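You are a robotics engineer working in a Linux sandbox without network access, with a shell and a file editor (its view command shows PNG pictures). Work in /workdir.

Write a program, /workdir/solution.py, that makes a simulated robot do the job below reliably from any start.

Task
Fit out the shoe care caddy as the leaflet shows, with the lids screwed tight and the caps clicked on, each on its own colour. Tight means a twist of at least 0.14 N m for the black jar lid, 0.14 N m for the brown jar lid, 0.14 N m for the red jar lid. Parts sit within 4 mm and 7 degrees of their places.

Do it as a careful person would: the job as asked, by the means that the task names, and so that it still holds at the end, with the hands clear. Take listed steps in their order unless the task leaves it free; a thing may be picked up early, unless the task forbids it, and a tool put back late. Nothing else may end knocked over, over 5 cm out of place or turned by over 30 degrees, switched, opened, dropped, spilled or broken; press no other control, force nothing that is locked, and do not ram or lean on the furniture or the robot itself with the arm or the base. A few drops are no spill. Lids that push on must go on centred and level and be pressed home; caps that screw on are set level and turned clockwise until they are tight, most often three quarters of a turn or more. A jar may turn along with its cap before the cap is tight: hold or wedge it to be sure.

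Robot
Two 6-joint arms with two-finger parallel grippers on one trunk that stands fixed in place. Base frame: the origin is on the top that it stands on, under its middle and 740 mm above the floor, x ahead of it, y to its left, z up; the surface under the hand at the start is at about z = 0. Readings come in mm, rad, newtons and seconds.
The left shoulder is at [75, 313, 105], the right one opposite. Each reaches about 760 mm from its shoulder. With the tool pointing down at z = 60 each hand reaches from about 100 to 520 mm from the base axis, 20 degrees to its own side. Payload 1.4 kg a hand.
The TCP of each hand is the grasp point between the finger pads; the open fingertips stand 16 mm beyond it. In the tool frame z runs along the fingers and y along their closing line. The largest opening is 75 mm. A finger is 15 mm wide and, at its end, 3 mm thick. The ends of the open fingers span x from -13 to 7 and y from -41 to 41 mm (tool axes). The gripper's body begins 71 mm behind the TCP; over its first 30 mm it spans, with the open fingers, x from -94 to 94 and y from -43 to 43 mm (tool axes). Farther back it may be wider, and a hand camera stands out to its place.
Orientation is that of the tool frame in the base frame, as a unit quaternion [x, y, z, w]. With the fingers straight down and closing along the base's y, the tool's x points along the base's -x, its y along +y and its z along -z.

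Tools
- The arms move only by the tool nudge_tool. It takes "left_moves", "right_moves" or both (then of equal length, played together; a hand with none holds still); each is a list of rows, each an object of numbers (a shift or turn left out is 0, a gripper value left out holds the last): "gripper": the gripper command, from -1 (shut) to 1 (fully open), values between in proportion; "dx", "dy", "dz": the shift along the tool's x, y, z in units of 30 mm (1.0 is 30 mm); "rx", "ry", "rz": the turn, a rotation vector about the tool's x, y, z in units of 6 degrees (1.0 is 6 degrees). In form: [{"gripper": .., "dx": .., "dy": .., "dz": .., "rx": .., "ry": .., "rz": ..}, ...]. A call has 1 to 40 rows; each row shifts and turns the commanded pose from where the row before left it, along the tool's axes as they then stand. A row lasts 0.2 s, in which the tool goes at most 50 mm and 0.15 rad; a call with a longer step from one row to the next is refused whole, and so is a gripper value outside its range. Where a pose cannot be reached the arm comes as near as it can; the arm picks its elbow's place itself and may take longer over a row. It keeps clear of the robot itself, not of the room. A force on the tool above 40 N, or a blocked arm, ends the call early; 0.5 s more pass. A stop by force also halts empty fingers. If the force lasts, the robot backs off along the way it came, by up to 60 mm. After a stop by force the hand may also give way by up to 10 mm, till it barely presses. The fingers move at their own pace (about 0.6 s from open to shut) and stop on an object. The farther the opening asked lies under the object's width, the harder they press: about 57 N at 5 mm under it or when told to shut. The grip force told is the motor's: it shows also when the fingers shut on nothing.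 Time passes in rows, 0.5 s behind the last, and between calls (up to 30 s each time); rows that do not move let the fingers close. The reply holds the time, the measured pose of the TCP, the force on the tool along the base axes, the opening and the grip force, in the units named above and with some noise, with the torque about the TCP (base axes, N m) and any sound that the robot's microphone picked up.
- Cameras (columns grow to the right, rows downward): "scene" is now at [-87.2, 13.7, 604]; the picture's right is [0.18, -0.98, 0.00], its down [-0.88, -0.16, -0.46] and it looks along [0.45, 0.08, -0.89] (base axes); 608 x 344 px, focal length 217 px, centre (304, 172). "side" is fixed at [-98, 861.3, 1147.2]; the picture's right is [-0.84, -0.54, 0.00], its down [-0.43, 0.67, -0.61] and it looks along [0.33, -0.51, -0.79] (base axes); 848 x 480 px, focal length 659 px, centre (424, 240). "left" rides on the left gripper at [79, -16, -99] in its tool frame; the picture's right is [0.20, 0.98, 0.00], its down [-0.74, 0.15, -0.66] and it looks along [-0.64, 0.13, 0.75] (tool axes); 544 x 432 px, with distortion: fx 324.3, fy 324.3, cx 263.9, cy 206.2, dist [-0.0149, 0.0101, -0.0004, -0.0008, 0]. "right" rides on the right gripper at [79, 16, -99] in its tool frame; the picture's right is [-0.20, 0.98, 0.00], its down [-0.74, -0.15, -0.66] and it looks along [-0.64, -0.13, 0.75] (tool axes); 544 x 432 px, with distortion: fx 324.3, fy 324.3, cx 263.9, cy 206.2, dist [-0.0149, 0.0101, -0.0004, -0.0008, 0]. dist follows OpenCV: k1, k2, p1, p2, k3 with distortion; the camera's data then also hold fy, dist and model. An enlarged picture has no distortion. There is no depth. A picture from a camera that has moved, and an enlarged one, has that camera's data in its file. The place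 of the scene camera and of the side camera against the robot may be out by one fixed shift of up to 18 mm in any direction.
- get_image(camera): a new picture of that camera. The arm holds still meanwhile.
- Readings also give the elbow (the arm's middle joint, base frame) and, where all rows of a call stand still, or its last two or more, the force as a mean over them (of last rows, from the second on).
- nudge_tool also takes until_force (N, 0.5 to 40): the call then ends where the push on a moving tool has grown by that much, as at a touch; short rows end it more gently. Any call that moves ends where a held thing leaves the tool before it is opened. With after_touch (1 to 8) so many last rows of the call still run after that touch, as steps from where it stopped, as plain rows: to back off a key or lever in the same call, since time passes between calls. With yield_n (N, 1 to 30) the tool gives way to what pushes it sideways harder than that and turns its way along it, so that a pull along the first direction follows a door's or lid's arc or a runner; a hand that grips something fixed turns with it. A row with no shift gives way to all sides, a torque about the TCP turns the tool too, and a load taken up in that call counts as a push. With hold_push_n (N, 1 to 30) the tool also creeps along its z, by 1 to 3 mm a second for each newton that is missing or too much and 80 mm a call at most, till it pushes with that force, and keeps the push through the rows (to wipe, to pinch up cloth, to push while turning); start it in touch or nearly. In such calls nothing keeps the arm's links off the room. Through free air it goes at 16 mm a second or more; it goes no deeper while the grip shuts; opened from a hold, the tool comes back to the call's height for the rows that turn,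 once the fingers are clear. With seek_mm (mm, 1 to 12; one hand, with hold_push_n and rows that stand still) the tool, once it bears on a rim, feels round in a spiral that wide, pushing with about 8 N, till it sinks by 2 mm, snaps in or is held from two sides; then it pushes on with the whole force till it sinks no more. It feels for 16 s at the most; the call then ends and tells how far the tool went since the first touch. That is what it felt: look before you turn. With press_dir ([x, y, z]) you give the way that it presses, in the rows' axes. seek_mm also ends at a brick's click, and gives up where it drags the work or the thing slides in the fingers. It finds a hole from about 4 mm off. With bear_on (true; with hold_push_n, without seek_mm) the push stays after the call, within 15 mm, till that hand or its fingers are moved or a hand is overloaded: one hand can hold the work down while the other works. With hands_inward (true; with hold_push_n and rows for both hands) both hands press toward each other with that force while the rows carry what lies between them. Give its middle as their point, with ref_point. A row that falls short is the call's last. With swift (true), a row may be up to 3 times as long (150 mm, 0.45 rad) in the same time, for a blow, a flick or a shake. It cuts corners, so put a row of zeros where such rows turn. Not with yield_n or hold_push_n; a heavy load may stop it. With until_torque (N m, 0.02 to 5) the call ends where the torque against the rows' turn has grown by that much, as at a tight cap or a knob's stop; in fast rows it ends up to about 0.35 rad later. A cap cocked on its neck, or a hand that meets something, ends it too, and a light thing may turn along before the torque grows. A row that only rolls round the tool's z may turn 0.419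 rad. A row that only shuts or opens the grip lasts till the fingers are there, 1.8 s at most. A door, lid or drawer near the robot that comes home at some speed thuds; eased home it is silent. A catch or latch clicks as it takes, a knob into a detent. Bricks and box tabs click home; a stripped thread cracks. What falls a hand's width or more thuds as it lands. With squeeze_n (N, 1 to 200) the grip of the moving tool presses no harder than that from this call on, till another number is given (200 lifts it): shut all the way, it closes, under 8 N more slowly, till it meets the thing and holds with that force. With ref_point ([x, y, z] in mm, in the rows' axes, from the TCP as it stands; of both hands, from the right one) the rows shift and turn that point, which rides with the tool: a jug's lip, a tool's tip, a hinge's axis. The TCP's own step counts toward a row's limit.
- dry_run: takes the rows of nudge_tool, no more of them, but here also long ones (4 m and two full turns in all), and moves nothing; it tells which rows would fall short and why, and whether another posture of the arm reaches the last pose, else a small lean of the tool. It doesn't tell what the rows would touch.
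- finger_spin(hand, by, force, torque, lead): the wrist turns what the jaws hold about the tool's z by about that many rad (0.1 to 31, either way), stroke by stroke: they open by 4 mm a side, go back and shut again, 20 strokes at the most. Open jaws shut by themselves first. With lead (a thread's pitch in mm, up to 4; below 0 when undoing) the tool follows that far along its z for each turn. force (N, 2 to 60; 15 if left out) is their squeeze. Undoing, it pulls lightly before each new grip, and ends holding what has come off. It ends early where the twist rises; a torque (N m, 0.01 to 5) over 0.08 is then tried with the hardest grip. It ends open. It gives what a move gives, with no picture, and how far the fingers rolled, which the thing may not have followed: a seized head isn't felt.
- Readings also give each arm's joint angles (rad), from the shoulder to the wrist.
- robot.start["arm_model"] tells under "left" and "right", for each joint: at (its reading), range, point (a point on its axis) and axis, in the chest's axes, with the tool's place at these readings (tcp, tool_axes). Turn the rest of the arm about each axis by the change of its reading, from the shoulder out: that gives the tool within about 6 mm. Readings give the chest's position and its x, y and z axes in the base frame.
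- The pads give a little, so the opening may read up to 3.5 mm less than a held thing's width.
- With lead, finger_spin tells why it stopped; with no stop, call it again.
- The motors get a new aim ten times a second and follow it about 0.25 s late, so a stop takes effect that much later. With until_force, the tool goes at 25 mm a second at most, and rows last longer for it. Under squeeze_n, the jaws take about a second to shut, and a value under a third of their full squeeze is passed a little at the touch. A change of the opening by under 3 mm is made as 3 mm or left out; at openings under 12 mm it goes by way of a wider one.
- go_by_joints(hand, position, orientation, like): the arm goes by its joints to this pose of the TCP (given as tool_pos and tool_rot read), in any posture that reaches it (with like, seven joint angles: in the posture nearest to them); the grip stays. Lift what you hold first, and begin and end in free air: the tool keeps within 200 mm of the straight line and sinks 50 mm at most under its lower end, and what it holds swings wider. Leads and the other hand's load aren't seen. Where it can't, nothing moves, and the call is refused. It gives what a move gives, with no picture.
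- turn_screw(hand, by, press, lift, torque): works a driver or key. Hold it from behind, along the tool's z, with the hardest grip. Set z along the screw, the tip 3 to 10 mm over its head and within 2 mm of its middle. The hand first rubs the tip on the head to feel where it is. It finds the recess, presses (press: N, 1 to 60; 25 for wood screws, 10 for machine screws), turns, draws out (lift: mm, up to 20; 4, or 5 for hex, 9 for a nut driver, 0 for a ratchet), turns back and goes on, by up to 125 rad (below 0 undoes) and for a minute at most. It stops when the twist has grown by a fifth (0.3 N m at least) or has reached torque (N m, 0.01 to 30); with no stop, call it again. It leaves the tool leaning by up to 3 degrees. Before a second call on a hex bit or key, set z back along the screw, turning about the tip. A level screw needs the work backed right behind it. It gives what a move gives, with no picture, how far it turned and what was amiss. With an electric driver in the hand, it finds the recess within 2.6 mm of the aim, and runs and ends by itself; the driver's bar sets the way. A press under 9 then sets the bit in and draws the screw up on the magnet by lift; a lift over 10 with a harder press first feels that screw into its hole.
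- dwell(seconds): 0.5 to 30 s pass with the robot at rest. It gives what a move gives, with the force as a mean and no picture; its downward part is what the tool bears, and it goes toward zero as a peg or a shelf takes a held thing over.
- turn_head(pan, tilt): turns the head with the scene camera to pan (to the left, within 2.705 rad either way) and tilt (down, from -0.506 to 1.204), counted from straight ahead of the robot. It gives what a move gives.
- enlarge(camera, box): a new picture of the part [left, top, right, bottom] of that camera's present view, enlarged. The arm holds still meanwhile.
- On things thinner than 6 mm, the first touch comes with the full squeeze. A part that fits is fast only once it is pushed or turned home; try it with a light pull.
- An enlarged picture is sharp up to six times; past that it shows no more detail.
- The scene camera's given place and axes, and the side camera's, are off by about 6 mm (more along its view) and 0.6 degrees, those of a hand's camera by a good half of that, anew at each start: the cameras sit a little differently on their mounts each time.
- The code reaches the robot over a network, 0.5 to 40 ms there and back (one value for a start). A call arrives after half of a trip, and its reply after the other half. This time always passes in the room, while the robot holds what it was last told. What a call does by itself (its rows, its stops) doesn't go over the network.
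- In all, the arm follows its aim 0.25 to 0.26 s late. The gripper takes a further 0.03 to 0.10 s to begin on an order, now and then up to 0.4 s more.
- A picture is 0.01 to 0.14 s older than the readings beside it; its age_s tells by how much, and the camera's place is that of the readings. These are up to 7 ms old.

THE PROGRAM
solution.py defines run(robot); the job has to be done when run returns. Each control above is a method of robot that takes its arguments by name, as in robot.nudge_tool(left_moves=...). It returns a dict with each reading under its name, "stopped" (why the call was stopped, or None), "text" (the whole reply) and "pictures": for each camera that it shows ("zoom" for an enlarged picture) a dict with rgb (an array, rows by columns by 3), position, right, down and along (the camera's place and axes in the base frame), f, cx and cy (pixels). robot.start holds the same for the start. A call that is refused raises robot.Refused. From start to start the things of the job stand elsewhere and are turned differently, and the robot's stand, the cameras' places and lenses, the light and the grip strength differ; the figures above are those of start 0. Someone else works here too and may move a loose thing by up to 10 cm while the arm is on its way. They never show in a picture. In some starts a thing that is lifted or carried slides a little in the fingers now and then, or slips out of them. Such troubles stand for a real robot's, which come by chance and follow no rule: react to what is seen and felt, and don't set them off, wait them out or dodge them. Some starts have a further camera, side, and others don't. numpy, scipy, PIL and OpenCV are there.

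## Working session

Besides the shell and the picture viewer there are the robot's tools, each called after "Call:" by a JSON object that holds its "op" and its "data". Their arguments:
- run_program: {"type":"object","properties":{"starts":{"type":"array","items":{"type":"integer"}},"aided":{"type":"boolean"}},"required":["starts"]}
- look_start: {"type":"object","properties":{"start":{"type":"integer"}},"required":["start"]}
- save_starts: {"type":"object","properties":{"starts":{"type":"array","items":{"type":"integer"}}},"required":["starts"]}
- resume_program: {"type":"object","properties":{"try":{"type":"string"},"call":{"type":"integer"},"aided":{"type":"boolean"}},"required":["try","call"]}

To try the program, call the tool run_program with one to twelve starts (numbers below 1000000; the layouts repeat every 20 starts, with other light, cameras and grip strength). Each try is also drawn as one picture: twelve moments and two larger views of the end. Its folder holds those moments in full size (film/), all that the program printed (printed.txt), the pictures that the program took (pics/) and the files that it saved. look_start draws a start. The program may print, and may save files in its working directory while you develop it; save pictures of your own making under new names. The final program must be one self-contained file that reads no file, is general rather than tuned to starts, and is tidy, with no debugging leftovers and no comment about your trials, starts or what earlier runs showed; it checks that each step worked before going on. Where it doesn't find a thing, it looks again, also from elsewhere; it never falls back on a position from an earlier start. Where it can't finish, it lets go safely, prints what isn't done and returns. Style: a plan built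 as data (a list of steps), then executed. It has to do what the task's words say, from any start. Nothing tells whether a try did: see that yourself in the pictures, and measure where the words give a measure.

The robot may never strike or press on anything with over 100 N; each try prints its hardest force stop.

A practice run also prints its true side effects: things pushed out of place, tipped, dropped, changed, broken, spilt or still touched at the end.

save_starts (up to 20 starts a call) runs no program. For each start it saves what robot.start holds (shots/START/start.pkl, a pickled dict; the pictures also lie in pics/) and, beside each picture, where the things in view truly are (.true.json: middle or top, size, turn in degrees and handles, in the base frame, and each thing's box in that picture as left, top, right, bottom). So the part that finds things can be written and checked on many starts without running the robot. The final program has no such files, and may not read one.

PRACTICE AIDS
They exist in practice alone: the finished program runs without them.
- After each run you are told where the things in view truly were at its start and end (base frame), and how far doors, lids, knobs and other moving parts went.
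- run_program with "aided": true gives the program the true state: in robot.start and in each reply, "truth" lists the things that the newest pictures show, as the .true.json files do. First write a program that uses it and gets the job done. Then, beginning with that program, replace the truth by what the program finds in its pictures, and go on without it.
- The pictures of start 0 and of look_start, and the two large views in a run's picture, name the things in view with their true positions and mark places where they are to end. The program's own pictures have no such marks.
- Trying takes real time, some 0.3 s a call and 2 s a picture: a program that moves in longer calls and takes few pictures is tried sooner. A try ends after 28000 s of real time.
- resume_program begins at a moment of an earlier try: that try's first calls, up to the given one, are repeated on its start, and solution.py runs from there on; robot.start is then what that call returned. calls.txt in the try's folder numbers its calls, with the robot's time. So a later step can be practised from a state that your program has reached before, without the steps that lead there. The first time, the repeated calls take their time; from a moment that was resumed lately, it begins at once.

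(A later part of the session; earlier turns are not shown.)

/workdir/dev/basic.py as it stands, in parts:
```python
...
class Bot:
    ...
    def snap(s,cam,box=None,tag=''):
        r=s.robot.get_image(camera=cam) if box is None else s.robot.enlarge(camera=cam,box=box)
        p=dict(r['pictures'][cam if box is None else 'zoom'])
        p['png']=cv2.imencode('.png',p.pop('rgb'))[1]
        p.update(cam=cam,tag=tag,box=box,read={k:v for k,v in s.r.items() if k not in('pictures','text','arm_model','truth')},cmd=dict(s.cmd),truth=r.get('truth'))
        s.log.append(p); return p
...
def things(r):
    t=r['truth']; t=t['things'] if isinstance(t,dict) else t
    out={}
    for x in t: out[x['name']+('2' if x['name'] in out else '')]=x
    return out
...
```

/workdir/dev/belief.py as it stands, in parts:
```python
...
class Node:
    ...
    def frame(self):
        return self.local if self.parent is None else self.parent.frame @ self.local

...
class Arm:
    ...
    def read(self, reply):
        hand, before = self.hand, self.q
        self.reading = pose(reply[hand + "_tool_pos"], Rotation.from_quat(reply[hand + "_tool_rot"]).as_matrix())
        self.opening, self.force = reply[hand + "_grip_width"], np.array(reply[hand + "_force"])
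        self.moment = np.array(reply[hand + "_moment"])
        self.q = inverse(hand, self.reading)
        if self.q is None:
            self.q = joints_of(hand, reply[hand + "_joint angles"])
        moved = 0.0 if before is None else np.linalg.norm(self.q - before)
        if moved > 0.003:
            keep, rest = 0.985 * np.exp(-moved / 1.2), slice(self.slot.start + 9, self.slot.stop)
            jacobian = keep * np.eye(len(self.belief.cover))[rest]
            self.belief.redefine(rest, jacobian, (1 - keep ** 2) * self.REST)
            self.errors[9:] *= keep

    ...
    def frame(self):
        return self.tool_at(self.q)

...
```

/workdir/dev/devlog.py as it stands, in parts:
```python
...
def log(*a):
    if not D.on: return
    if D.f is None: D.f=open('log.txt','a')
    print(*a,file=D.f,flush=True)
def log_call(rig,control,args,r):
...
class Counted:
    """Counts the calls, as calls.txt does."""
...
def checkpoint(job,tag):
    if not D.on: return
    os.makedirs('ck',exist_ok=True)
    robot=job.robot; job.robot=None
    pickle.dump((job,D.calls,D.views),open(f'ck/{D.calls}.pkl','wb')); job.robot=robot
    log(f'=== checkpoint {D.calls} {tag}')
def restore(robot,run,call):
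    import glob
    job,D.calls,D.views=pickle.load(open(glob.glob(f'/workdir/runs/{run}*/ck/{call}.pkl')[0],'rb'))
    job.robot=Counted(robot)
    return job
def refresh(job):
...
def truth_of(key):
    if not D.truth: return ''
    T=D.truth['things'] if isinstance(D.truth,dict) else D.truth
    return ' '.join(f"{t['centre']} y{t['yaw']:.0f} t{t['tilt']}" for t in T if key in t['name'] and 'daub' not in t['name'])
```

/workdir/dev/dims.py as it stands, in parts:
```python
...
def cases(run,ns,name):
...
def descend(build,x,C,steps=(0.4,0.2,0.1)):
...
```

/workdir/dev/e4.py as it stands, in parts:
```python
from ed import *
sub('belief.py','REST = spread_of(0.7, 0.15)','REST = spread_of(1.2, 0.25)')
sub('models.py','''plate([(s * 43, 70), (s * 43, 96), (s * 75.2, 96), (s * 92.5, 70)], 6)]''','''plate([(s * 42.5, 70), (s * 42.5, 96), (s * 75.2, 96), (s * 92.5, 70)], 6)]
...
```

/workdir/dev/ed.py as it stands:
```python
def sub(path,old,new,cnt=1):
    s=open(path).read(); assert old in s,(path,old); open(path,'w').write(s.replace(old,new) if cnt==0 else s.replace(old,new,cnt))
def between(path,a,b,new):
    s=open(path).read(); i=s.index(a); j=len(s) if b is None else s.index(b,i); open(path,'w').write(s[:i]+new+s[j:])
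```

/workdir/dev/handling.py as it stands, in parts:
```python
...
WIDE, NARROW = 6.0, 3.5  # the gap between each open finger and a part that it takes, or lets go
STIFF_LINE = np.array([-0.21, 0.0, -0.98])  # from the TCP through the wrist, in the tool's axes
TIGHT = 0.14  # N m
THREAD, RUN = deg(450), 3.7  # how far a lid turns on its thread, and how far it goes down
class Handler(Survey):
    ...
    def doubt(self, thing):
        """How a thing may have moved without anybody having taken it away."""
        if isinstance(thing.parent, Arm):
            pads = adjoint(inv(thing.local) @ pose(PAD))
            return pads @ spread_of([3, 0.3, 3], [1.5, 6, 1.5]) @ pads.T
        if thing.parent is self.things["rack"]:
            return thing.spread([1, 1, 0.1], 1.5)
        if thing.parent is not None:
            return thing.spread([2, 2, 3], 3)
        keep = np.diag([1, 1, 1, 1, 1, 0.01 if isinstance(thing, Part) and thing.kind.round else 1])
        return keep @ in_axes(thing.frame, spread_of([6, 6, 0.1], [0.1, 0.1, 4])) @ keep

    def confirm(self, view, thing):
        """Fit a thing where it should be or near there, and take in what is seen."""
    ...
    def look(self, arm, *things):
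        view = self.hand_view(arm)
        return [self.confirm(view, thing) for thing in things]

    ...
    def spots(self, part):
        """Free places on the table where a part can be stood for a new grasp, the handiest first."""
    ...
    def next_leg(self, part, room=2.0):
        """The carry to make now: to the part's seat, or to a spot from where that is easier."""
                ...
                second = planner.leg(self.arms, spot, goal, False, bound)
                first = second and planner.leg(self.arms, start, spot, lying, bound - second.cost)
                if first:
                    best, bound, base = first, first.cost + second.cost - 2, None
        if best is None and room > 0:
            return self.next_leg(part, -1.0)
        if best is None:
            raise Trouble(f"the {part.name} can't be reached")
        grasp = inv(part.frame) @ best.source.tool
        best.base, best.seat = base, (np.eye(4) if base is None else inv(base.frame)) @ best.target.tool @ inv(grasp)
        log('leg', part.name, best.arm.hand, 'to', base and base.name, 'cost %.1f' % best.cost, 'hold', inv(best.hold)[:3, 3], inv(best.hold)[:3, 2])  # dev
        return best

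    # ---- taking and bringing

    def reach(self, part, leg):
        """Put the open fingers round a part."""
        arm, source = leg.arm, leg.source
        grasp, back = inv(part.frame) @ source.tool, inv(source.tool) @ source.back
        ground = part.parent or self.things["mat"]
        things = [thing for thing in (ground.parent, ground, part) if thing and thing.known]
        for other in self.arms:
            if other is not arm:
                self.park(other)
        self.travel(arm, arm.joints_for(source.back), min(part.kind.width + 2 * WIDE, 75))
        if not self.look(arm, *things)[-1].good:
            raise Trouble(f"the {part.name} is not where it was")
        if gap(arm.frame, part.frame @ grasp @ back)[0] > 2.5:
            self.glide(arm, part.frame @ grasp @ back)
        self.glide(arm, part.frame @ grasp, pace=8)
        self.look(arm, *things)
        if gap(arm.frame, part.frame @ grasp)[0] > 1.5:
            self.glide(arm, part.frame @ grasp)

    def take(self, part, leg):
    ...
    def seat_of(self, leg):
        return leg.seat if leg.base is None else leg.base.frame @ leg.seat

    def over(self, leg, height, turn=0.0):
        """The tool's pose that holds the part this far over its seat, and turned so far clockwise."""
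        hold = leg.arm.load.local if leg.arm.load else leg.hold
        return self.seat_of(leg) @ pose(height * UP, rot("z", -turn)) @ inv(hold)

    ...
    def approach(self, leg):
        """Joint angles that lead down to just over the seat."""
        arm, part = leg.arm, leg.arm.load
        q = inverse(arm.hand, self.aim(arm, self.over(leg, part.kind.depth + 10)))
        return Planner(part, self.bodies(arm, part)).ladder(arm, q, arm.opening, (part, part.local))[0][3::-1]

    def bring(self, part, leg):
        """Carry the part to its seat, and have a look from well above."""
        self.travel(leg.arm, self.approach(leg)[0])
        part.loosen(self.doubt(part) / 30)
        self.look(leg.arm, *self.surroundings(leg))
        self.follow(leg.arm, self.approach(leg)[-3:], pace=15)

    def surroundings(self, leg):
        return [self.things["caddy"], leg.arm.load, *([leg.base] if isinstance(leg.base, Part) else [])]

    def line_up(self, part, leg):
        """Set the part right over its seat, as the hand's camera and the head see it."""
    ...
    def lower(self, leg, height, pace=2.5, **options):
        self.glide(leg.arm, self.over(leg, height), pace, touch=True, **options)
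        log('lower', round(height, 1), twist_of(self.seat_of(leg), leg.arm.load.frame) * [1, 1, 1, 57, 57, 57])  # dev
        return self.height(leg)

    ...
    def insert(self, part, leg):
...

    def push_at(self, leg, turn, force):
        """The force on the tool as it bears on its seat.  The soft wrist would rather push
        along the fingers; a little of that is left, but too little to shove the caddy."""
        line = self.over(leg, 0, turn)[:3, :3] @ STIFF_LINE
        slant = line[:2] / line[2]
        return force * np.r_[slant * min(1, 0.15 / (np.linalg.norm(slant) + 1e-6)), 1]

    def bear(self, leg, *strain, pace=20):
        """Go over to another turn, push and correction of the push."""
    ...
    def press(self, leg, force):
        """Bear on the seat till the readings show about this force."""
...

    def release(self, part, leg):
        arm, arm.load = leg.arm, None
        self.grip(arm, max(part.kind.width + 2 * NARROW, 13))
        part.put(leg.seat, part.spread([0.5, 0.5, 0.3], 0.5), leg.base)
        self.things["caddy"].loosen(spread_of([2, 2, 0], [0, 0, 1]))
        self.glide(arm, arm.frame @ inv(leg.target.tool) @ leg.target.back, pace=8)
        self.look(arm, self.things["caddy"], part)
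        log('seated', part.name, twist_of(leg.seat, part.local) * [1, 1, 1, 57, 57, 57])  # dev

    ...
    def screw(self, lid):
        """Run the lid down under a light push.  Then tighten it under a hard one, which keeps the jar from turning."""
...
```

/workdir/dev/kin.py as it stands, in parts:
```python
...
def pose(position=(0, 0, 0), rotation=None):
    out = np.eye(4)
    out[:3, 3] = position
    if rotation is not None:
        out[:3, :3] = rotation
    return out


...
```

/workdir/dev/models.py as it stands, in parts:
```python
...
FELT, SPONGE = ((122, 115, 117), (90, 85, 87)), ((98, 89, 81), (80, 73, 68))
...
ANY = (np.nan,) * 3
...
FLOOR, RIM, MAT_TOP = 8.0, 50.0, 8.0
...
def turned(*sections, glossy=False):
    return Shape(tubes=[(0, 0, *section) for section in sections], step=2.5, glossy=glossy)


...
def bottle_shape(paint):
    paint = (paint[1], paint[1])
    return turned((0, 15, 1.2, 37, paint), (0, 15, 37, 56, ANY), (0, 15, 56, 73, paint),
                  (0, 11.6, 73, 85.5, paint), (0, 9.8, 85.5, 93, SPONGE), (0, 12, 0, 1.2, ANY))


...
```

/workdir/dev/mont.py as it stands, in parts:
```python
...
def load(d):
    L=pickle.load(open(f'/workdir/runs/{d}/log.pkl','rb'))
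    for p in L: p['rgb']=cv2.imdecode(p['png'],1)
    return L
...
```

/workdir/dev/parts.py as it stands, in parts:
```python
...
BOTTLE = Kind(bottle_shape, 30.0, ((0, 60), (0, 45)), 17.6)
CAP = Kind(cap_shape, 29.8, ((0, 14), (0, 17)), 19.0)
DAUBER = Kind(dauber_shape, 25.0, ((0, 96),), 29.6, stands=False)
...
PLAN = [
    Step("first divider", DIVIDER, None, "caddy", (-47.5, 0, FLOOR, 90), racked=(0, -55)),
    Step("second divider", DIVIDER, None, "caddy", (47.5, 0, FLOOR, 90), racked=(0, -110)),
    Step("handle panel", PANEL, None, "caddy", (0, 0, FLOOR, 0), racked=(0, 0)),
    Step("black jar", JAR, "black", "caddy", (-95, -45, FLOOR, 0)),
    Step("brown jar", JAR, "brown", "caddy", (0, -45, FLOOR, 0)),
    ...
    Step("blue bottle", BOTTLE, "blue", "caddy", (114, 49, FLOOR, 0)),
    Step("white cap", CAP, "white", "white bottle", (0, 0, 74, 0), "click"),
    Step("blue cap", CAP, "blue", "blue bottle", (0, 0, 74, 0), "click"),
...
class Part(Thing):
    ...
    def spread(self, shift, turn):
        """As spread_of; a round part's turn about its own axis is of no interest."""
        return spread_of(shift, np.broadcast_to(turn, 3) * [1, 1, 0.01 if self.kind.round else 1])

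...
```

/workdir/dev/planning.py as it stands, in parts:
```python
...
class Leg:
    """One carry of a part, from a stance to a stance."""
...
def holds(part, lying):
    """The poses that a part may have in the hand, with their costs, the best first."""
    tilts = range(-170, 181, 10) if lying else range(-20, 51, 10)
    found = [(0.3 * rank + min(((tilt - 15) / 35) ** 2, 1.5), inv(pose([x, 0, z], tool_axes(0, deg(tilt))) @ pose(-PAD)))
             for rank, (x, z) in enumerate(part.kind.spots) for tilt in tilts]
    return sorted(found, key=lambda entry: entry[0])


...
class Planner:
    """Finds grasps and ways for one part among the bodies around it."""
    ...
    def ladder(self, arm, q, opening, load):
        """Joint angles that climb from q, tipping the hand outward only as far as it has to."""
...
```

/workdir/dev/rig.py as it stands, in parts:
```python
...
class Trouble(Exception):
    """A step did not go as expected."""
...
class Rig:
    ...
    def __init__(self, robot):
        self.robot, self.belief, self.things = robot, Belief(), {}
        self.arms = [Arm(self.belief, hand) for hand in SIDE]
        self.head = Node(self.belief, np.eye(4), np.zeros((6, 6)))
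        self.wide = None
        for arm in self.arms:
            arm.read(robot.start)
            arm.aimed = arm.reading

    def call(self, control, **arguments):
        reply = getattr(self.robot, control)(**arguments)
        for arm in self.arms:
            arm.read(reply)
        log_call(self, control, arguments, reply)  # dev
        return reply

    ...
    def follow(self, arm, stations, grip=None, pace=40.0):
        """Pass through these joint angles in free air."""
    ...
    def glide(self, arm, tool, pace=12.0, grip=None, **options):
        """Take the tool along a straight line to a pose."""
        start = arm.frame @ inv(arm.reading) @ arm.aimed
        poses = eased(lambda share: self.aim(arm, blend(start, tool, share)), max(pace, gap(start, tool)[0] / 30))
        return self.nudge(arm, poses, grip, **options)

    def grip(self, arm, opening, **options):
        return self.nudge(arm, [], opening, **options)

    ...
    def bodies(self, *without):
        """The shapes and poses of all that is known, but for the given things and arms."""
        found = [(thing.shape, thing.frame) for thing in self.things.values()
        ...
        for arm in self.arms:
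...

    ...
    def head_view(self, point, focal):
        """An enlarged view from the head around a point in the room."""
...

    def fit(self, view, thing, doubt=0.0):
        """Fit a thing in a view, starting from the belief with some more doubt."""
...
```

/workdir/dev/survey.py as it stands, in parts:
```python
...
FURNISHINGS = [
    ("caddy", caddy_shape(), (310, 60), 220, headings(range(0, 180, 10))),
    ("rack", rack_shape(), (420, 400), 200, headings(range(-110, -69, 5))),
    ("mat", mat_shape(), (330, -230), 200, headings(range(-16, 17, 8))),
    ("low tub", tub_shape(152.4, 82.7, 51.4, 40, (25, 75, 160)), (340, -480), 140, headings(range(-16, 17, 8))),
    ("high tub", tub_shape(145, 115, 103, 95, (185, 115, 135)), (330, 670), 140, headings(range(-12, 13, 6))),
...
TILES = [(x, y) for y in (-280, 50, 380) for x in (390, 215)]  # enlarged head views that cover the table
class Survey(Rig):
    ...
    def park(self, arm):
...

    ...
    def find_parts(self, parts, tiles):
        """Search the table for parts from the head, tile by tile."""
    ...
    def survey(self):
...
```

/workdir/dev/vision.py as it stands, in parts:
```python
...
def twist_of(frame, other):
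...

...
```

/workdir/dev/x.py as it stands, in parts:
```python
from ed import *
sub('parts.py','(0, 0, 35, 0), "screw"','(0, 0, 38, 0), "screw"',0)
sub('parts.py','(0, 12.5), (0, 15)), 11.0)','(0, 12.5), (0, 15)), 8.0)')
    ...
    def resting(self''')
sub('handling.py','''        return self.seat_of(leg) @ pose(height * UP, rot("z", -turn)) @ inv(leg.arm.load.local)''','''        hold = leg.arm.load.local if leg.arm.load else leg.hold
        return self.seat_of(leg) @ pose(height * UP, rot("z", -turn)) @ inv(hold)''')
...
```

View /workdir/pics/m.png

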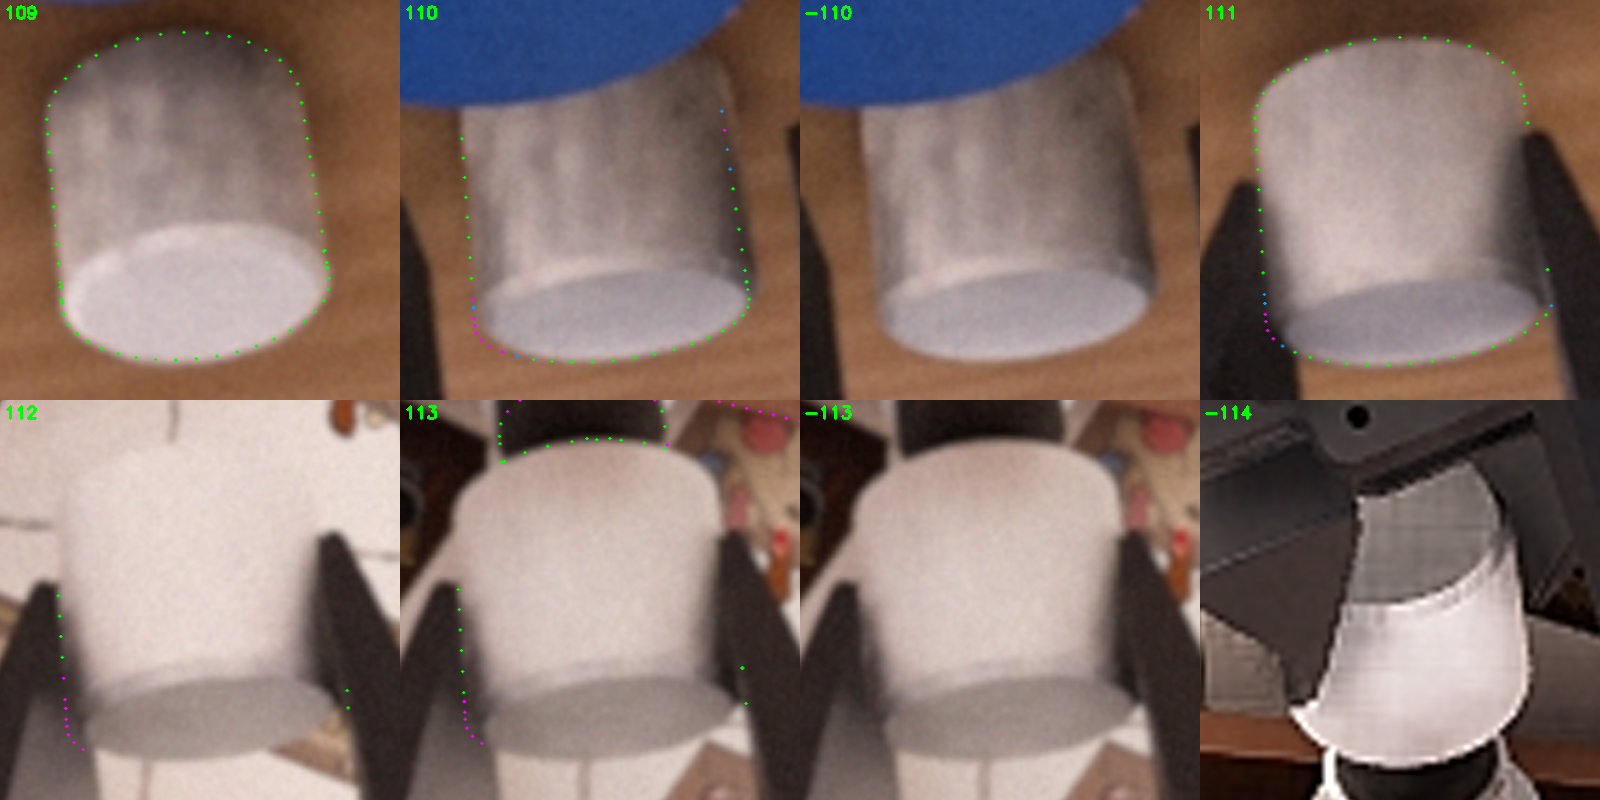

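```bash
cd /workdir/dev; export OMP_NUM_THREADS=1; cat > d2.py <<'E'
from dims import *
def bot(col):
    p=(PAINT[col][1],)*2
    return lambda r,z0,rb,z1,rs,rn,z2,rp,z3,rt,z4: turned((0,rb,0,z0,p),(0,r,z0,37,p),(0,r,37,56,ANY),(0,r,56,z1,p),(0,rs,z1,z1+1,p),(0,rn,z1+1,z2,p),(0,rp,z2,z3,SPONGE),(0,rt,z3,z4,SPONGE),glossy=True)
x=[15,1.2,13.8,73,14,11.2,85.5,10,91,7.5,94]
if sys.argv[1]=='b':
    descend(bot('blue'),x,cases('031',[102,103,104,105,106,108],'blue bottle'),(0.8,0.4,0.2))
else:
    descend(bot('white'),x,cases('031',[95,96,97,98],'white bottle'),(0.8,0.4,0.2))
    p=PAINT['white']
    descend(lambda r,z1,rt,z2: turned((12,r,0,20,p),(0,r,20,z1,p),(0,rt,z1,z2,p),glossy=True),[15,22.8,13.7,24],cases('031',[109,110,111],'white cap'))
E
python d2.py b > /tmp/a.txt & python d2.py w; wait; cat /tmp/a.txt; W=150 ./lg 031 '^#617' | grep -v ^view | tail -9
```

```text
[15.   1.2 13.8 73.  14.  11.2 85.5 10.  91.   7.5 94. ] (np.float64(0.5714593711018905), array([0.87, 0.78, 0.81, 0.84]))
[15.4 -0.  13.4 73.8 14.  12.  85.5 10.  90.8  7.1 94. ] (np.float64(0.6964917793739687), array([0.99, 0.85, 0.88, 0.9 ]))
[15.  22.8 13.7 24. ] (np.float64(0.7564579261268024), array([0.97, 0.75, 0.96]))
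[14.9 23.2 13.9 24.7] (np.float64(0.8190968103609285), array([1.  , 0.76, 0.96]))
[15.   1.2 13.8 73.  14.  11.2 85.5 10.  91.   7.5 94. ] (np.float64(0.5076974375662531), array([0.91, 0.81, 0.73, 0.72, 0.81, 0.78]))
[15.8  2.4 14.  73.4 14.  12.  85.5 10.6 90.8  7.5 94. ] (np.float64(0.5546217550218699), array([0.86, 0.97, 0.73, 0.72, 0.77, 0.85]))
 fit v113 white bottle: share 0.45 n 42 blur 0.8 d [-0.22 -0.24 0.17] [0.08 0.04 0.02] chi 0.9
 fit v113 white bottle: share 0.71 n 31 blur 11.3 d [-0. -0.62 4.01] [-0.33 1.89 -0.01] chi 1.5
 fit v114 caddy: share 0.76 n 661 blur 0.9 d [0.37 -0.62 0.04] [-0.02 0. 0.33] chi 2.0
 fit v114 white cap: share 0.82 n 28 blur 0.8 d [0.92 0.38 -0.47] [-0.17 -0.12 -0.04] chi 1.3
 fit v114 white bottle: share 0.66 n 59 blur 0.4 d [0.07 0.23 0.] [0.03 0.03 0.02] chi 0.9
 fit v114 white bottle: share 0.89 n 54 blur 6.3 d [0.26 0.57 3.84] [-0.04 -0.9 0.] chi 1.3
rel [2.44 -1.22 24.41 -0.09 0.75 -0.19] sd [1.76 0.73 2.]
#620 t=1180.2 r n=2 tool=[380.13 76.16 129.31] F=[2.1 2.1 0.5] M=[-0.02 0. -0.02] w=28.8 ff=57.2 
=== checkpoint 620 over white cap
```

```bash
cd /workdir/dev; export OMP_NUM_THREADS=1; python - <<'E'
from ed import *
between('models.py','def bottle_shape','# A finger','''def bottle_shape(paint):
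    paint = (paint[1], paint[1])
    return turned((0, 13.8, 0, 1.2, paint), (0, 15.1, 1.2, 37, paint), (0, 15.1, 37, 56, ANY), (0, 15.1, 56, 73.4, paint),
                  (0, 14, 73.4, 74.4, paint), (0, 11.7, 74.4, 85.5, paint), (0, 10.1, 85.5, 90.8, SPONGE),
                  (0, 7.3, 90.8, 94, SPONGE), glossy=True)


def cap_shape(paint):
    return turned((12, 14.9, 0, 21, paint), (0, 14.9, 21, 23.1, paint), (0, 13.8, 23.1, 24.5, paint), glossy=True)


''')
E
python vz.py 031 "white bottle:112,-112,113,114,-114,-101" 3 480
```

```text
(no output)
```

View /workdir/pics/m.png

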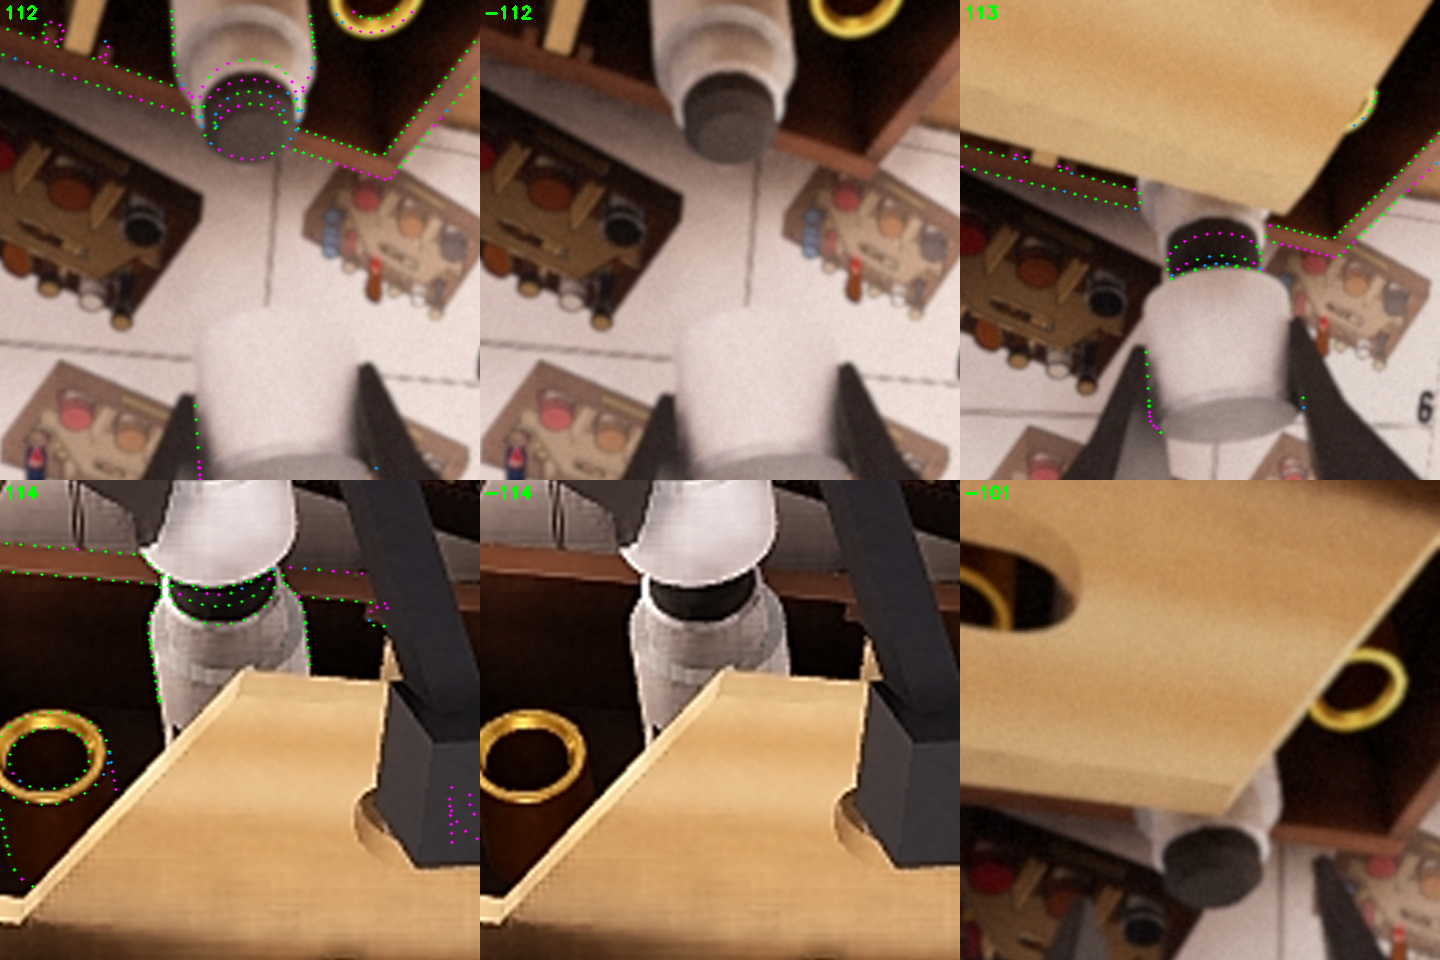

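```bash
cat > /workdir/solution.py <<'E'
import os
os.environ['OMP_NUM_THREADS']='1'
import sys
sys.path.insert(0,'/workdir/dev')
from handling import *
def run(robot):
    s=refresh(restore(robot,'031_start12',620))
    for a in s.arms: a.read(robot.start); a.aimed=a.reading
    b=s.things['white bottle']; b.put(b.seat.copy(),b.spread([0.4,0.4,0.2],1),b.parent)
    part=s.things['white cap']; leg=s.leg; arm=leg.arm
    s.glide(arm,s.over(leg,28),pace=4); s.line_up(part,leg)
    for h in (18,15,12,9,6,3,0,-3): s.lower(leg,h)
    for f in (8,12,16,20,24,28,32):
        s.press(leg,f); log('press',f,twist_of(s.seat_of(leg),part.frame)*[1,1,1,57,57,57])
    r=s.call('dwell',seconds=0.5); log(r.keys()); log(r['text'])
    s.bear(leg,0,0,0); log('rest',twist_of(s.seat_of(leg),part.frame)*[1,1,1,57,57,57])
    s.release(part,leg)
    s.park(arm); v=s.head_view(part.frame[:3,3],1300); s.confirm(v,b); s.confirm(v,part)
    checkpoint(s,'x')
E
```

```text
(no output)
```

Call:
{"op": "resume_program", "data": {"try": "031_start12", "call": 620, "aided": true}}

```text
start 12: the program crashed; ended at 1180 s after 0 calls; force stops 0; side effects: bottle white cap is still touched; picture: runs/032_start12/film.png
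truly, at the start (base frame, mm): shoe care caddy middle [330.0, 9.0, 25.0], turned -96.0 degrees; slotted divider middle [337.0, 333.0, 29.0], turned -90.0 degrees; slotted divider middle [282.0, 333.0, 29.0], turned -90.0 degrees; handle panel middle [392.0, 333.0, 66.0], turned -90.0 degrees; black dauber middle [215.0, 368.0, 64.0], turned -90.0 degrees; brown dauber middle [215.0, 298.0, 64.0], turned -90.0 degrees; red dauber middle [215.0, 438.0, 64.0], turned -90.0 degrees; shoe horn middle [215.0, 233.0, 64.0], turned -90.0 degrees; black polish jar middle [293.0, -210.0, 31.0], turned -90.0 degrees; brown polish jar middle [293.0, -293.0, 31.0], turned -90.0 degrees; red polish jar middle [280.0, -363.0, 31.0], turned 16.0 degrees; white cleaner bottle middle [378.0, -323.0, 55.0], turned -90.0 degrees; blue gloss bottle middle [374.0, -394.0, 55.0], turned 24.0 degrees; black jar lid middle [170.0, -284.0, 15.0], turned -80.0 degrees; brown jar lid middle [193.0, -382.0, 16.0], turned -156.0 degrees; red jar lid middle [210.0, -210.0, 16.0], turned -90.0 degrees
truly, at the end (base frame, mm): shoe care caddy middle [335.0, 9.0, 25.0], turned -96.0 degrees; slotted divider middle [340.0, 56.0, 29.0], turned 174.0 degrees; slotted divider middle [330.0, -38.0, 29.0], turned 174.0 degrees; handle panel middle [335.0, 9.0, 66.0], turned 84.0 degrees; black dauber middle [215.0, 368.0, 64.0], turned -90.0 degrees; brown dauber middle [215.0, 298.0, 64.0], turned -90.0 degrees; red dauber middle [215.0, 438.0, 64.0], turned -90.0 degrees; shoe horn middle [215.0, 233.0, 64.0], turned -90.0 degrees; black polish jar middle [301.0, 109.0, 31.0], turned -180.0 degrees; brown polish jar middle [291.0, 14.0, 31.0], turned 166.0 degrees; red polish jar middle [280.0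, -81.0, 31.0], turned -12.0 degrees; white cleaner bottle middle [393.0, 80.0, 55.0], turned -70.0 degrees; blue gloss bottle middle [372.0, -109.0, 55.0], turned 94.0 degrees; black jar lid middle [301.0, 109.0, 50.0], turned -63.0 degrees; brown jar lid middle [291.0, 14.0, 50.0], turned 39.0 degrees; red jar lid middle [280.0, -81.0, 50.0], turned 122.0 degrees
Traceback (most recent call last):
  File "solution.py", line 11, in run
    s.glide(arm,s.over(leg,28),pace=4); s.line_up(part,leg)
    ~~~~~~~^^^^^^^^^^^^^^^^^^^^^^^^^^^
  File "/workdir/dev/rig.py", line 87, in glide
    poses = eased(lambda share: self.aim(arm, blend(start, tool, share)), max(pace, gap(start, tool)[0] / 30))
  File "/workdir/dev/rig.py", line 19, in eased
    probes = [place(share) for share in np.linspace(0, 1, 7)]
              ~~~~~^^^^^^^
  File "/workdir/dev/rig.py", line 87, in <lambda>
    poses = eased(lambda share: self.aim(arm, blend(start, tool, share)), max(pace, gap(start, tool)[0] / 30))
                                ~~~~~~~~^^^^^^^^^^^^^^^^^^^^^^^^^^^^^^^^
  File "/workdir/dev/rig.py", line 81, in aim
    raise Trouble(f"the {arm.hand} arm can't reach there")
rig.Trouble: the right arm can't reach there
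```

```bash
cd /workdir/dev; W=260 ./lg 032 | grep -v ^view | sed -E 's/ M=\[[^]]*\]//; s/ ff=[0-9.]+//' | cut -c1-230
```

```text
sed: can't read /workdir/runs/032_start12/log.txt: No such file or directory
```

```bash
cd /workdir; sed -i "s/b.put(b.seat.copy(),/b.put(pose(b.seat[:3,3],rot('z',np.arctan2(b.local[1,0],b.local[0,0]))),/" solution.py
```

```text
(no output)
```

Call:
{"op": "resume_program", "data": {"try": "031_start12", "call": 620, "aided": true}}

```text
start 12: the program ran to its end; ended at 1221 s after 37 calls; force stops 0; side effects: none; picture: runs/033_start12/film.png
truly, at the start (base frame, mm): shoe care caddy middle [330.0, 9.0, 25.0], turned -96.0 degrees; slotted divider middle [337.0, 333.0, 29.0], turned -90.0 degrees; slotted divider middle [282.0, 333.0, 29.0], turned -90.0 degrees; handle panel middle [392.0, 333.0, 66.0], turned -90.0 degrees; black dauber middle [215.0, 368.0, 64.0], turned -90.0 degrees; brown dauber middle [215.0, 298.0, 64.0], turned -90.0 degrees; red dauber middle [215.0, 438.0, 64.0], turned -90.0 degrees; shoe horn middle [215.0, 233.0, 64.0], turned -90.0 degrees; black polish jar middle [293.0, -210.0, 31.0], turned -90.0 degrees; brown polish jar middle [293.0, -293.0, 31.0], turned -90.0 degrees; red polish jar middle [280.0, -363.0, 31.0], turned 16.0 degrees; white cleaner bottle middle [378.0, -323.0, 55.0], turned -90.0 degrees; blue gloss bottle middle [374.0, -394.0, 55.0], turned 24.0 degrees; black jar lid middle [170.0, -284.0, 15.0], turned -80.0 degrees; brown jar lid middle [193.0, -382.0, 16.0], turned -156.0 degrees; red jar lid middle [210.0, -210.0, 16.0], turned -90.0 degrees
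truly, at the end (base frame, mm): shoe care caddy middle [335.0, 10.0, 25.0], turned -96.0 degrees; slotted divider middle [340.0, 57.0, 29.0], turned 174.0 degrees; slotted divider middle [331.0, -38.0, 29.0], turned 174.0 degrees; handle panel middle [335.0, 9.0, 66.0], turned 84.0 degrees; black dauber middle [215.0, 368.0, 64.0], turned -90.0 degrees; brown dauber middle [215.0, 298.0, 64.0], turned -90.0 degrees; red dauber middle [215.0, 438.0, 64.0], turned -90.0 degrees; shoe horn middle [215.0, 233.0, 64.0], turned -90.0 degrees; black polish jar middle [301.0, 109.0, 31.0], turned -180.0 degrees; brown polish jar middle [291.0, 14.0, 31.0], turned 166.0 degrees; red polish jar middle [280.0, -81.0, 31.0], turned -13.0 degrees; white cleaner bottle middle [392.0, 80.0, 55.0], turned -71.0 degrees; blue gloss bottle middle [372.0, -109.0, 55.0], turned 94.0 degrees; black jar lid middle [301.0, 109.0, 50.0], turned -63.0 degrees; brown jar lid middle [291.0, 14.0, 50.0], turned 39.0 degrees; red jar lid middle [280.0, -81.0, 50.0], turned 122.0 degrees
```

```bash
cd /workdir/dev; W=260 ./lg 033 | grep -v ^view | sed -E 's/ M=\[[^]]*\]//; s/ ff=[0-9.]+//' | cut -c1-230
```

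```text
#621 t=1181.5 r n=3 tool=[383.66 78.25 135.21] F=[-2. -2.4 -0.7] w=28.8 
 fit v115 caddy: share 0.73 n 191 blur 1.2 d [0.31 -0.15 -0.39] [-0.03 -0.06 -0.04] chi 0.9
 fit v115 white cap: share 0.45 n 20 blur 0.4 d [0.01 -0. -0.02] [-0.03 -0. -0.] chi 0.1
 fit v115 white cap: share 1.00 n 10 blur 4.8 d [6.37 0.19 0.68] [-0.27 1.31 -0.07] chi 2.4
 fit v115 white bottle: share 0.96 n 69 blur 3.4 d [0.11 -0.17 0.08] [-0.02 1.5 -0.01] chi 1.6
 fit v116 caddy: share 0.78 n 644 blur 0.2 d [0.06 -0.04 0.1] [-0.01 0.01 0.11] chi 1.2
 fit v116 white cap: share 0.96 n 26 blur 0.5 d [0.06 0.12 -0.05] [-0.13 0.17 -0.02] chi 0.6
 fit v116 white bottle: share 1.00 n 73 blur 0.3 d [-0.05 -0.01 0.05] [0.08 -0.13 -0.] chi 0.9
rel [-0.79 1.21 30.18 -0.21 -1.82 -0.11] sd [0.64 0.24 0.49]
#624 t=1184.4 r n=4 tool=[385.94 79.33 128.38] F=[-1.5 -1.5 -1.] w=28.8 
#625 t=1185.5 r n=3 tool=[385.03 77.72 122.72] F=[0.4 0.5 0.3] w=28.8 
lower 18 [-0.48 -0.2 17.22 0.02 0.01 -0.26]
#626 t=1186.5 r n=2 tool=[384.96 77.24 119.39] F=[1.1 1.4 1.5] w=28.8 
lower 15 [-0.7 -0.6 13.88 0.04 0.01 -0.27]
#627 t=1187.5 r n=2 tool=[385.34 77.68 117.82] F=[-1.7 -1.4 -0.9] w=28.8 
lower 12 [-0.06 -0.38 12.34 0.04 -0.13 0.09]
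#628 t=1188.4 r n=2 tool=[385.62 77.93 116.06] F=[-1.7 -1.2 2.3] w=28.8 
lower 9 [0.39 -0.33 10.6 0.04 -0.23 -0.02]
#629 t=1189.4 r n=2 tool=[385.8 78.39 115.89] F=[-0.7 1.2 6.5] w=28.8 
lower 6 [0.92 0.09 10.47 0.3 -0.56 0.07]
#630 t=1190.3 r n=2 tool=[385.5 79.13 115.03] F=[-1.5 -1.4 6.2] w=28.8 
lower 3 [1.17 0.95 9.63 0.48 -0.84 -0.]
#631 t=1191.3 r n=2 tool=[386.09 79.79 114.06] F=[-0.9 -0.6 11.2] w=28.8 
lower 0 [2.1 1.25 8.7 0.55 -1. 0.04]
#632 t=1192.2 r n=2 tool=[386.27 79.94 112.98] F=[-1.7 -0.7 13.5] w=28.8 
lower -3 [2.5 1.29 7.66 0.57 -1.34 0.05]
#633 t=1193.2 r n=2 tool=[386.52 79.7 110.42] F=[-4.5 -3.8 17.7] w=28.8 
#634 t=1194.0 r n=1 tool=[385.41 78.4 112.22] F=[0.9 1.6 11.2] w=28.8 
#635 t=1195.1 r n=3 tool=[386.77 80.86 112.87] F=[-2.6 -2.2 5.8] w=28.8 
#636 t=1196.1 r n=2 tool=[386.2 78.66 112.5] F=[-1.2 -0.3 8.5] w=28.8 
press 8 [1.54 0.2 7.11 0.53 -0.7 0.08]
#637 t=1196.8 r n=1 tool=[384.5 77.29 106.87] F=[-1.4 -1.3 5.7] w=28.8 
#638 t=1197.8 r n=2 tool=[383.75 76.56 104.83] F=[-1.4 -0.5 11.1] w=28.8 
press 12 [-2.04 -0.55 -0.77 0.18 0.73 0.22]
#639 t=1198.5 r n=1 tool=[383.84 76.35 104.15] F=[-1.5 -0.4 13.9] w=28.8 
press 16 [-2.11 -0.76 -1.46 0.23 0.86 0.2]
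#640 t=1199.3 r n=1 tool=[386.06 78.78 102.07] F=[-0.6 -0.2 17.7] w=28.8 
#641 t=1200.0 r n=1 tool=[389.3 81. 100.97] F=[0.2 -0.4 18.7] w=28.8 heard: snap
#642 t=1201.0 r n=2 tool=[391.83 81.88 101.41] F=[-3.4 -1.9 19.6] w=28.6 
press 20 [8.45 -0.05 -3.79 0.34 -1.07 -0.55]
#643 t=1201.8 r n=1 tool=[390.99 81.24 98.87] F=[-2.5 -0.9 23.9] w=28.8 
press 24 [7.29 -0.24 -6.39 0.21 -0.66 -0.52]
#644 t=1202.5 r n=1 tool=[390.88 81.04 98.69] F=[-1.2 -0.3 23.8] w=28.6 
#645 t=1203.3 r n=1 tool=[392.99 82.39 97.53] F=[-3.9 -1.8 24.9] w=28.8 
#646 t=1204.0 r n=1 tool=[392.05 82.74 94.5] F=[-2.2 -1.8 25.7] w=28.6 
press 28 [8.99 0.58 -10.74 0.39 -0.46 -0.49]
#647 t=1204.8 r n=1 tool=[392.88 82.77 98.12] F=[-2.8 -2.7 22.2] w=28.6 
#648 t=1205.7 r n=2 tool=[391.88 81.4 92.25] F=[-2.7 -0.6 29.8] w=28.8 
#649 t=1206.5 r n=1 tool=[392.7 82.76 91.84] F=[-4.9 -3.9 29.2] w=28.8 
#650 t=1207.5 r n=2 tool=[392.28 82.03 90.78] F=[-2.9 -2.4 32.9] w=28.6 
press 32 [8.78 -0.27 -14.49 0.18 -0.13 -0.71]
dict_keys(['stopped', 'text', 'clock', 'left_tool_pos', 'left_tool_rot', 'left_force', 'left_mean force', 'left_moment', 'left_grip_width', 'left_finger_force', 'left_joint angles', 'left_elbow', 'right_tool_pos', 'right_tool_rot'
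clock: 1208.5
left_tool_pos: [25.3, 698.5, 244.8]
left_tool_rot: [0.719, -0.659, -0.163, -0.148]
left_force: [-0.8, -0.2, -0.6]
left_mean force: [0.05, -0.17, -0.17]
left_moment: [-0.01, -0.02, -0.03]
left_grip_width: 59.2
left_finger_force: 0.1
left_joint angles: [-1.656, 0.398, 0.0, 0.862, 1.44, 1.573, 0.002]
left_elbow: [50.2, 422.0, 348.1]
right_tool_pos: [396.4, 90.6, 100.2]
right_tool_rot: [-0.241, 0.935, 0.066, 0.25]
right_force: [-3.3, -1.9, 32.5]
right_mean force: [-3.43, -2.1, 32.52]
right_moment: [0.04, 0.05, 0.05]
right_grip_width: 28.6
right_finger_force: 57.0
right_joint angles: [0.892, 0.684, 0.0, 1.038, 0.925, 1.758, 0.34]
right_elbow: [177.1, -154.2, 309.9]
chest position: [-0.1, 0.1, 105.0]
chest axes: [[1.0, 0.0, 0.0004], [0.0, 1.0, 0.0001], [-0.0004, -0.0001, 1.0]]
head pan, tilt: [0.0, 0.998]
#652 t=1210.0 r n=5 tool=[392.95 85.99 107.02] F=[1.6 0.6 -3.1] w=28.8 
rest [11.88 3.11 2.01 0.66 -2.38 -0.38]
#653 t=1211.3 r n=1 g=36.8 tool=[385.97 79.1 105.86] F=[-0.8 -1.9 -1.] w=36.5 
#654 t=1213.3 r n=7 tool=[370.93 70.54 140.31] F=[0.8 0. -0.2] w=36.5 
 fit v117 caddy: share 0.76 n 240 blur 4.2 d [-1.3 -1.12 -0.21] [-0.17 0.1 -0.19] chi 1.0
seated white cap [0. 0. 0. 0. 0. 0.]
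#656 t=1221.4 r n=33 tool=[22.55 -690.16 231.14] F=[0.3 2.5 -2.1] w=36.5 
 fit v118 white bottle: share 1.00 n 20 blur 1.9 d [-0.65 -0.32 -0.] [0.01 -0. -0.] chi 0.7
 fit v118 white bottle: share 0.90 n 21 blur 7.4 d [-1. 0.08 -0.35] [-0.01 -1.94 -0.] chi 0.8
 fit v118 white cap: share 1.00 n 19 blur 2.2 d [-0.4 -0.22 -0.01] [0.09 -0.06 -0.] chi 0.4
 fit v118 white cap: share 1.00 n 20 blur 4.5 d [-2.66 0.07 -2.75] [-1.84 -0.7 0.] chi 1.6
=== checkpoint 657 x
```

```bash
cd /workdir/dev; export OMP_NUM_THREADS=1; python - <<'E'
from ed import *
sub('parts.py','(0, 0, 74, 0)','(0, 0, 76, 0)',0)
sub('parts.py','((0, 14), (0, 17)), 19.0)','((0, 14), (0, 17)), 18.0)')
sub('rig.py','''        self.wide = None
''','''        self.wide, self.snaps = None, 0
''')
sub('rig.py','''        log_call(self''','''        self.snaps += "snap" in reply["text"].partition("heard:")[2].partition("\\n")[0]
        log_call(self''')
sub('handling.py','''        if thing.parent is not None:
            return thing.spread([2, 2, 3], 3)
''','''        if thing.parent is not None:
            return thing.spread([1, 1, 0.3], 0.5) if thing.done else thing.spread([2, 2, 3], 3)
''')
sub('handling.py','''        grasp = inv(part.frame) @ best.source.tool
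        best.base''','''        grasp = inv(part.frame) @ best.source.tool
        best.base''')
sub('handling.py','''    # ---- taking and bringing
''','''    def leg_in_hand(self, part, aside):
        """The carry for a part that is held: to its seat or, with aside, only to a place of rest."""
        arm, rack = part.parent, self.things["rack"]
        sites = [] if aside else [(self.things[part.step.base], part.seat, part.kind.depth + 14)]
        if part.step.racked:
            sites.append((rack, pose([*part.step.racked, MAT_TOP]), part.kind.depth + 14))
        else:
            sites += [(None, rest, 15) for rest in self.spots(part)]
        for room in (2.0, -1.0):
            for base, seat, rise in sites:
                ground = np.eye(4) if base is None else base.frame
                planner = Planner(part, self.bodies(part, *self.arms), room)
                stance = planner.stance(arm, part.local, ground @ seat, rise, NARROW)
                if stance:
                    return Leg(arm, part.local, None, stance, stance.cost, base, inv(ground) @ stance.rest)
        raise Trouble(f"there is no place to put the {part.name}")

    # ---- taking and bringing
''')
sub('handling.py','''        self.look(arm, *things)
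        if gap(arm.frame, part.frame @ grasp)[0] > 1.5:''','''        fit = self.look(arm, *things)[-1]
        if fit.count > 30 and fit.share < 0.4:
            raise Trouble(f"the {part.name} is not between the fingers")
        if gap(arm.frame, part.frame @ grasp)[0] > 1.5:''')
sub('handling.py','''        return [self.things["caddy"], leg.arm.load, *([leg.base] if isinstance(leg.base, Part) else [])]
''','''        if isinstance(leg.base, Part):
            return [self.things["caddy"], leg.arm.load, leg.base]
        return [leg.base or self.things["mat" if self.things["mat"].known else "caddy"], leg.arm.load]
''')
sub('handling.py','''        self.look(leg.arm, *self.surroundings(leg))
        self.follow(leg.arm, self.approach(leg)[-3:], pace=15)''','''        fit = self.look(leg.arm, *self.surroundings(leg))[0]
        if leg.base and fit.count > 100 and not fit.good:
            raise Trouble(f"the {self.surroundings(leg)[0].name} is not where it was")
        self.follow(leg.arm, self.approach(leg)[-3:], pace=15)''')
sub('handling.py','''    def push_at(self''','''    def set_down(self, leg):
        """Lower the part till it stands on the table."""
        self.lower(leg, 4, pace=6)
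        for height in (0, -3, -6):
            self.lower(leg, height)
            if leg.arm.force[2] > 3:
                break
        self.lower(leg, self.height(leg) + 0.5)

    def push_at(self''')
sub('handling.py','''    def release(self, part, leg):''','''    def click(self, cap, leg, snaps):
        """Push a cap on, harder and harder, till it is heard to snap."""
        for force in range(14, 48, 5):
            if self.snaps > snaps or np.linalg.norm(leg.arm.force) > 32:
                break
            self.bear(leg, 0.0, force, 0.0)
        self.bear(leg, 0.0, 0.0, 0.0)
        if self.snaps == snaps:
            raise Trouble(f"the {cap.name} doesn't click")
        leg.seat[2, 3] -= SNAP

    def release(self, part, leg):''')
sub('handling.py','''TIGHT = 0.14''','''SNAP = 1.6  # how far a cap goes down as it clicks
TIGHT = 0.14''')
sub('handling.py','''        self.look(arm, self.things["caddy"], part)
''','''        self.look(arm, *([self.things["caddy"]] if leg.base else []), part)
''')
E
cat > job.py <<'E'
from handling import *

# --------------------------------------------------------------------- job

ATTEMPTS = 7  # for each step of the plan


class Job(Handler):
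    """Works through the plan, and starts a step afresh when something has gone wrong."""

    def carry(self, part, aside=False):
        """Move a part to its seat, or to a place on the way there."""
        if isinstance(part.parent, Arm):
            leg = self.leg = self.leg_in_hand(part, aside)
        else:
            leg = self.leg = self.next_leg(part)
            self.take(part, leg)
        self.bring(part, leg)
        snaps = self.snaps
        if leg.base is None:
            self.set_down(leg)
        else:
            self.insert(part, leg)
        if part.step.action == "click" and leg.base:
            self.click(part, leg, snaps)
        self.release(part, leg)

    def withdraw(self, arm):
        """Take a hand out of where it was at work, with what it holds."""
        if not arm.load and 3 < arm.opening < 70 and arm.squeezing:
            self.grip(arm, arm.opening + 2 * NARROW)
        self.glide(arm, arm.frame)
        if arm.load:
            self.follow(arm, Planner(arm.load, []).ladder(arm, arm.q, arm.opening, (arm.load, arm.load.local))[0][1:5], pace=10)
        self.park(arm)

    def review(self):
        """See from the head whether things are where they should be, and search for those that aren't."""
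        for name, _, middle, radius, axes in FURNISHINGS[:3]:
            thing = self.things[name]
            if thing.known and not self.confirm(self.head_view(thing.frame[:3, 3], 600), thing).good:
                log('lost', name)  # dev
        loose = [part for part in self.parts() if not part.done and not isinstance(part.parent, Arm)]
        for part in loose:
            if part.known and (part.parent is None or part is self.current):
                part.known = self.confirm(self.head_view(part.frame[:3, 3], 800), part).good
        missing = [part for part in loose if not part.known]
        for part in missing:
            log('missing', part.name, truth_of(part.name.split()[-1]))  # dev
            self.find_parts([part], [part.frame[:2, 3], *TILES])
            log('found', part.name, part.known, part.frame[:3, 3], part.frame[2, :3])  # dev

    def parts(self):
        return [self.things[step.name] for step in PLAN]

    def install(self, part):
        """Do one step of the plan."""
        base, self.current = self.things[part.step.base], part
        for attempt in range(ATTEMPTS):
            try:
                if attempt or not part.known:
                    for arm in self.arms:
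                        self.withdraw(arm)
                    self.review()
                if not part.known:
                    raise Trouble(f"the {part.name} is not to be seen")
                if isinstance(part.parent, Arm) and attempt % 2 == 0:
                    self.carry(part, aside=True)
                for _ in range(3):
                    if part.parent is not base:
                        self.carry(part)
                if part.parent is not base:
                    raise Trouble(f"the {part.name} doesn't get to its seat")
                if part.step.action == "screw":
                    self.screw(part)
                part.done = True
                checkpoint(self, 'done ' + part.name)  # dev
                return
            except (Trouble, self.robot.Refused) as trouble:
                print(f"{part.name}: {trouble}")
                log('TROUBLE', part.name, trouble); checkpoint(self, 'trouble')  # dev
        raise Trouble(f"the {part.name} could not be fitted")

    def finish(self):
        for arm in self.arms:
            self.withdraw(arm)


def run(robot):
    robot = Counted(robot)  # dev
    job = Job(robot)
    try:
        job.survey()
        checkpoint(job, 'survey')  # dev
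        for step in PLAN:
            job.install(job.things[step.name])
        job.finish()
    except Trouble as trouble:
        print(trouble)
        log('GAVE UP', trouble)  # dev
    print("Not done:", [step.name for step in PLAN if not job.things[step.name].done])
E
python - <<'E'
from ed import *
sub('belief.py','''        self.moment = np.array(reply[hand + "_moment"])
''','''        self.moment, self.squeezing = np.array(reply[hand + "_moment"]), reply[hand + "_finger_force"] > 5
''')
E
cat > /workdir/solution.py <<'E'
import os
os.environ['OMP_NUM_THREADS']='1'
import sys
sys.path.insert(0,'/workdir/dev')
from job import *
def run(robot):
    s=restore(robot,'033_start12',657); s.__class__=Job; refresh(s)
    for a in s.arms: a.read(robot.start); a.aimed=a.reading
    s.things['white cap'].done=True
    for step in PLAN[12:]: s.install(s.things[step.name])
    s.finish()
E
```

```text
(no output)
```

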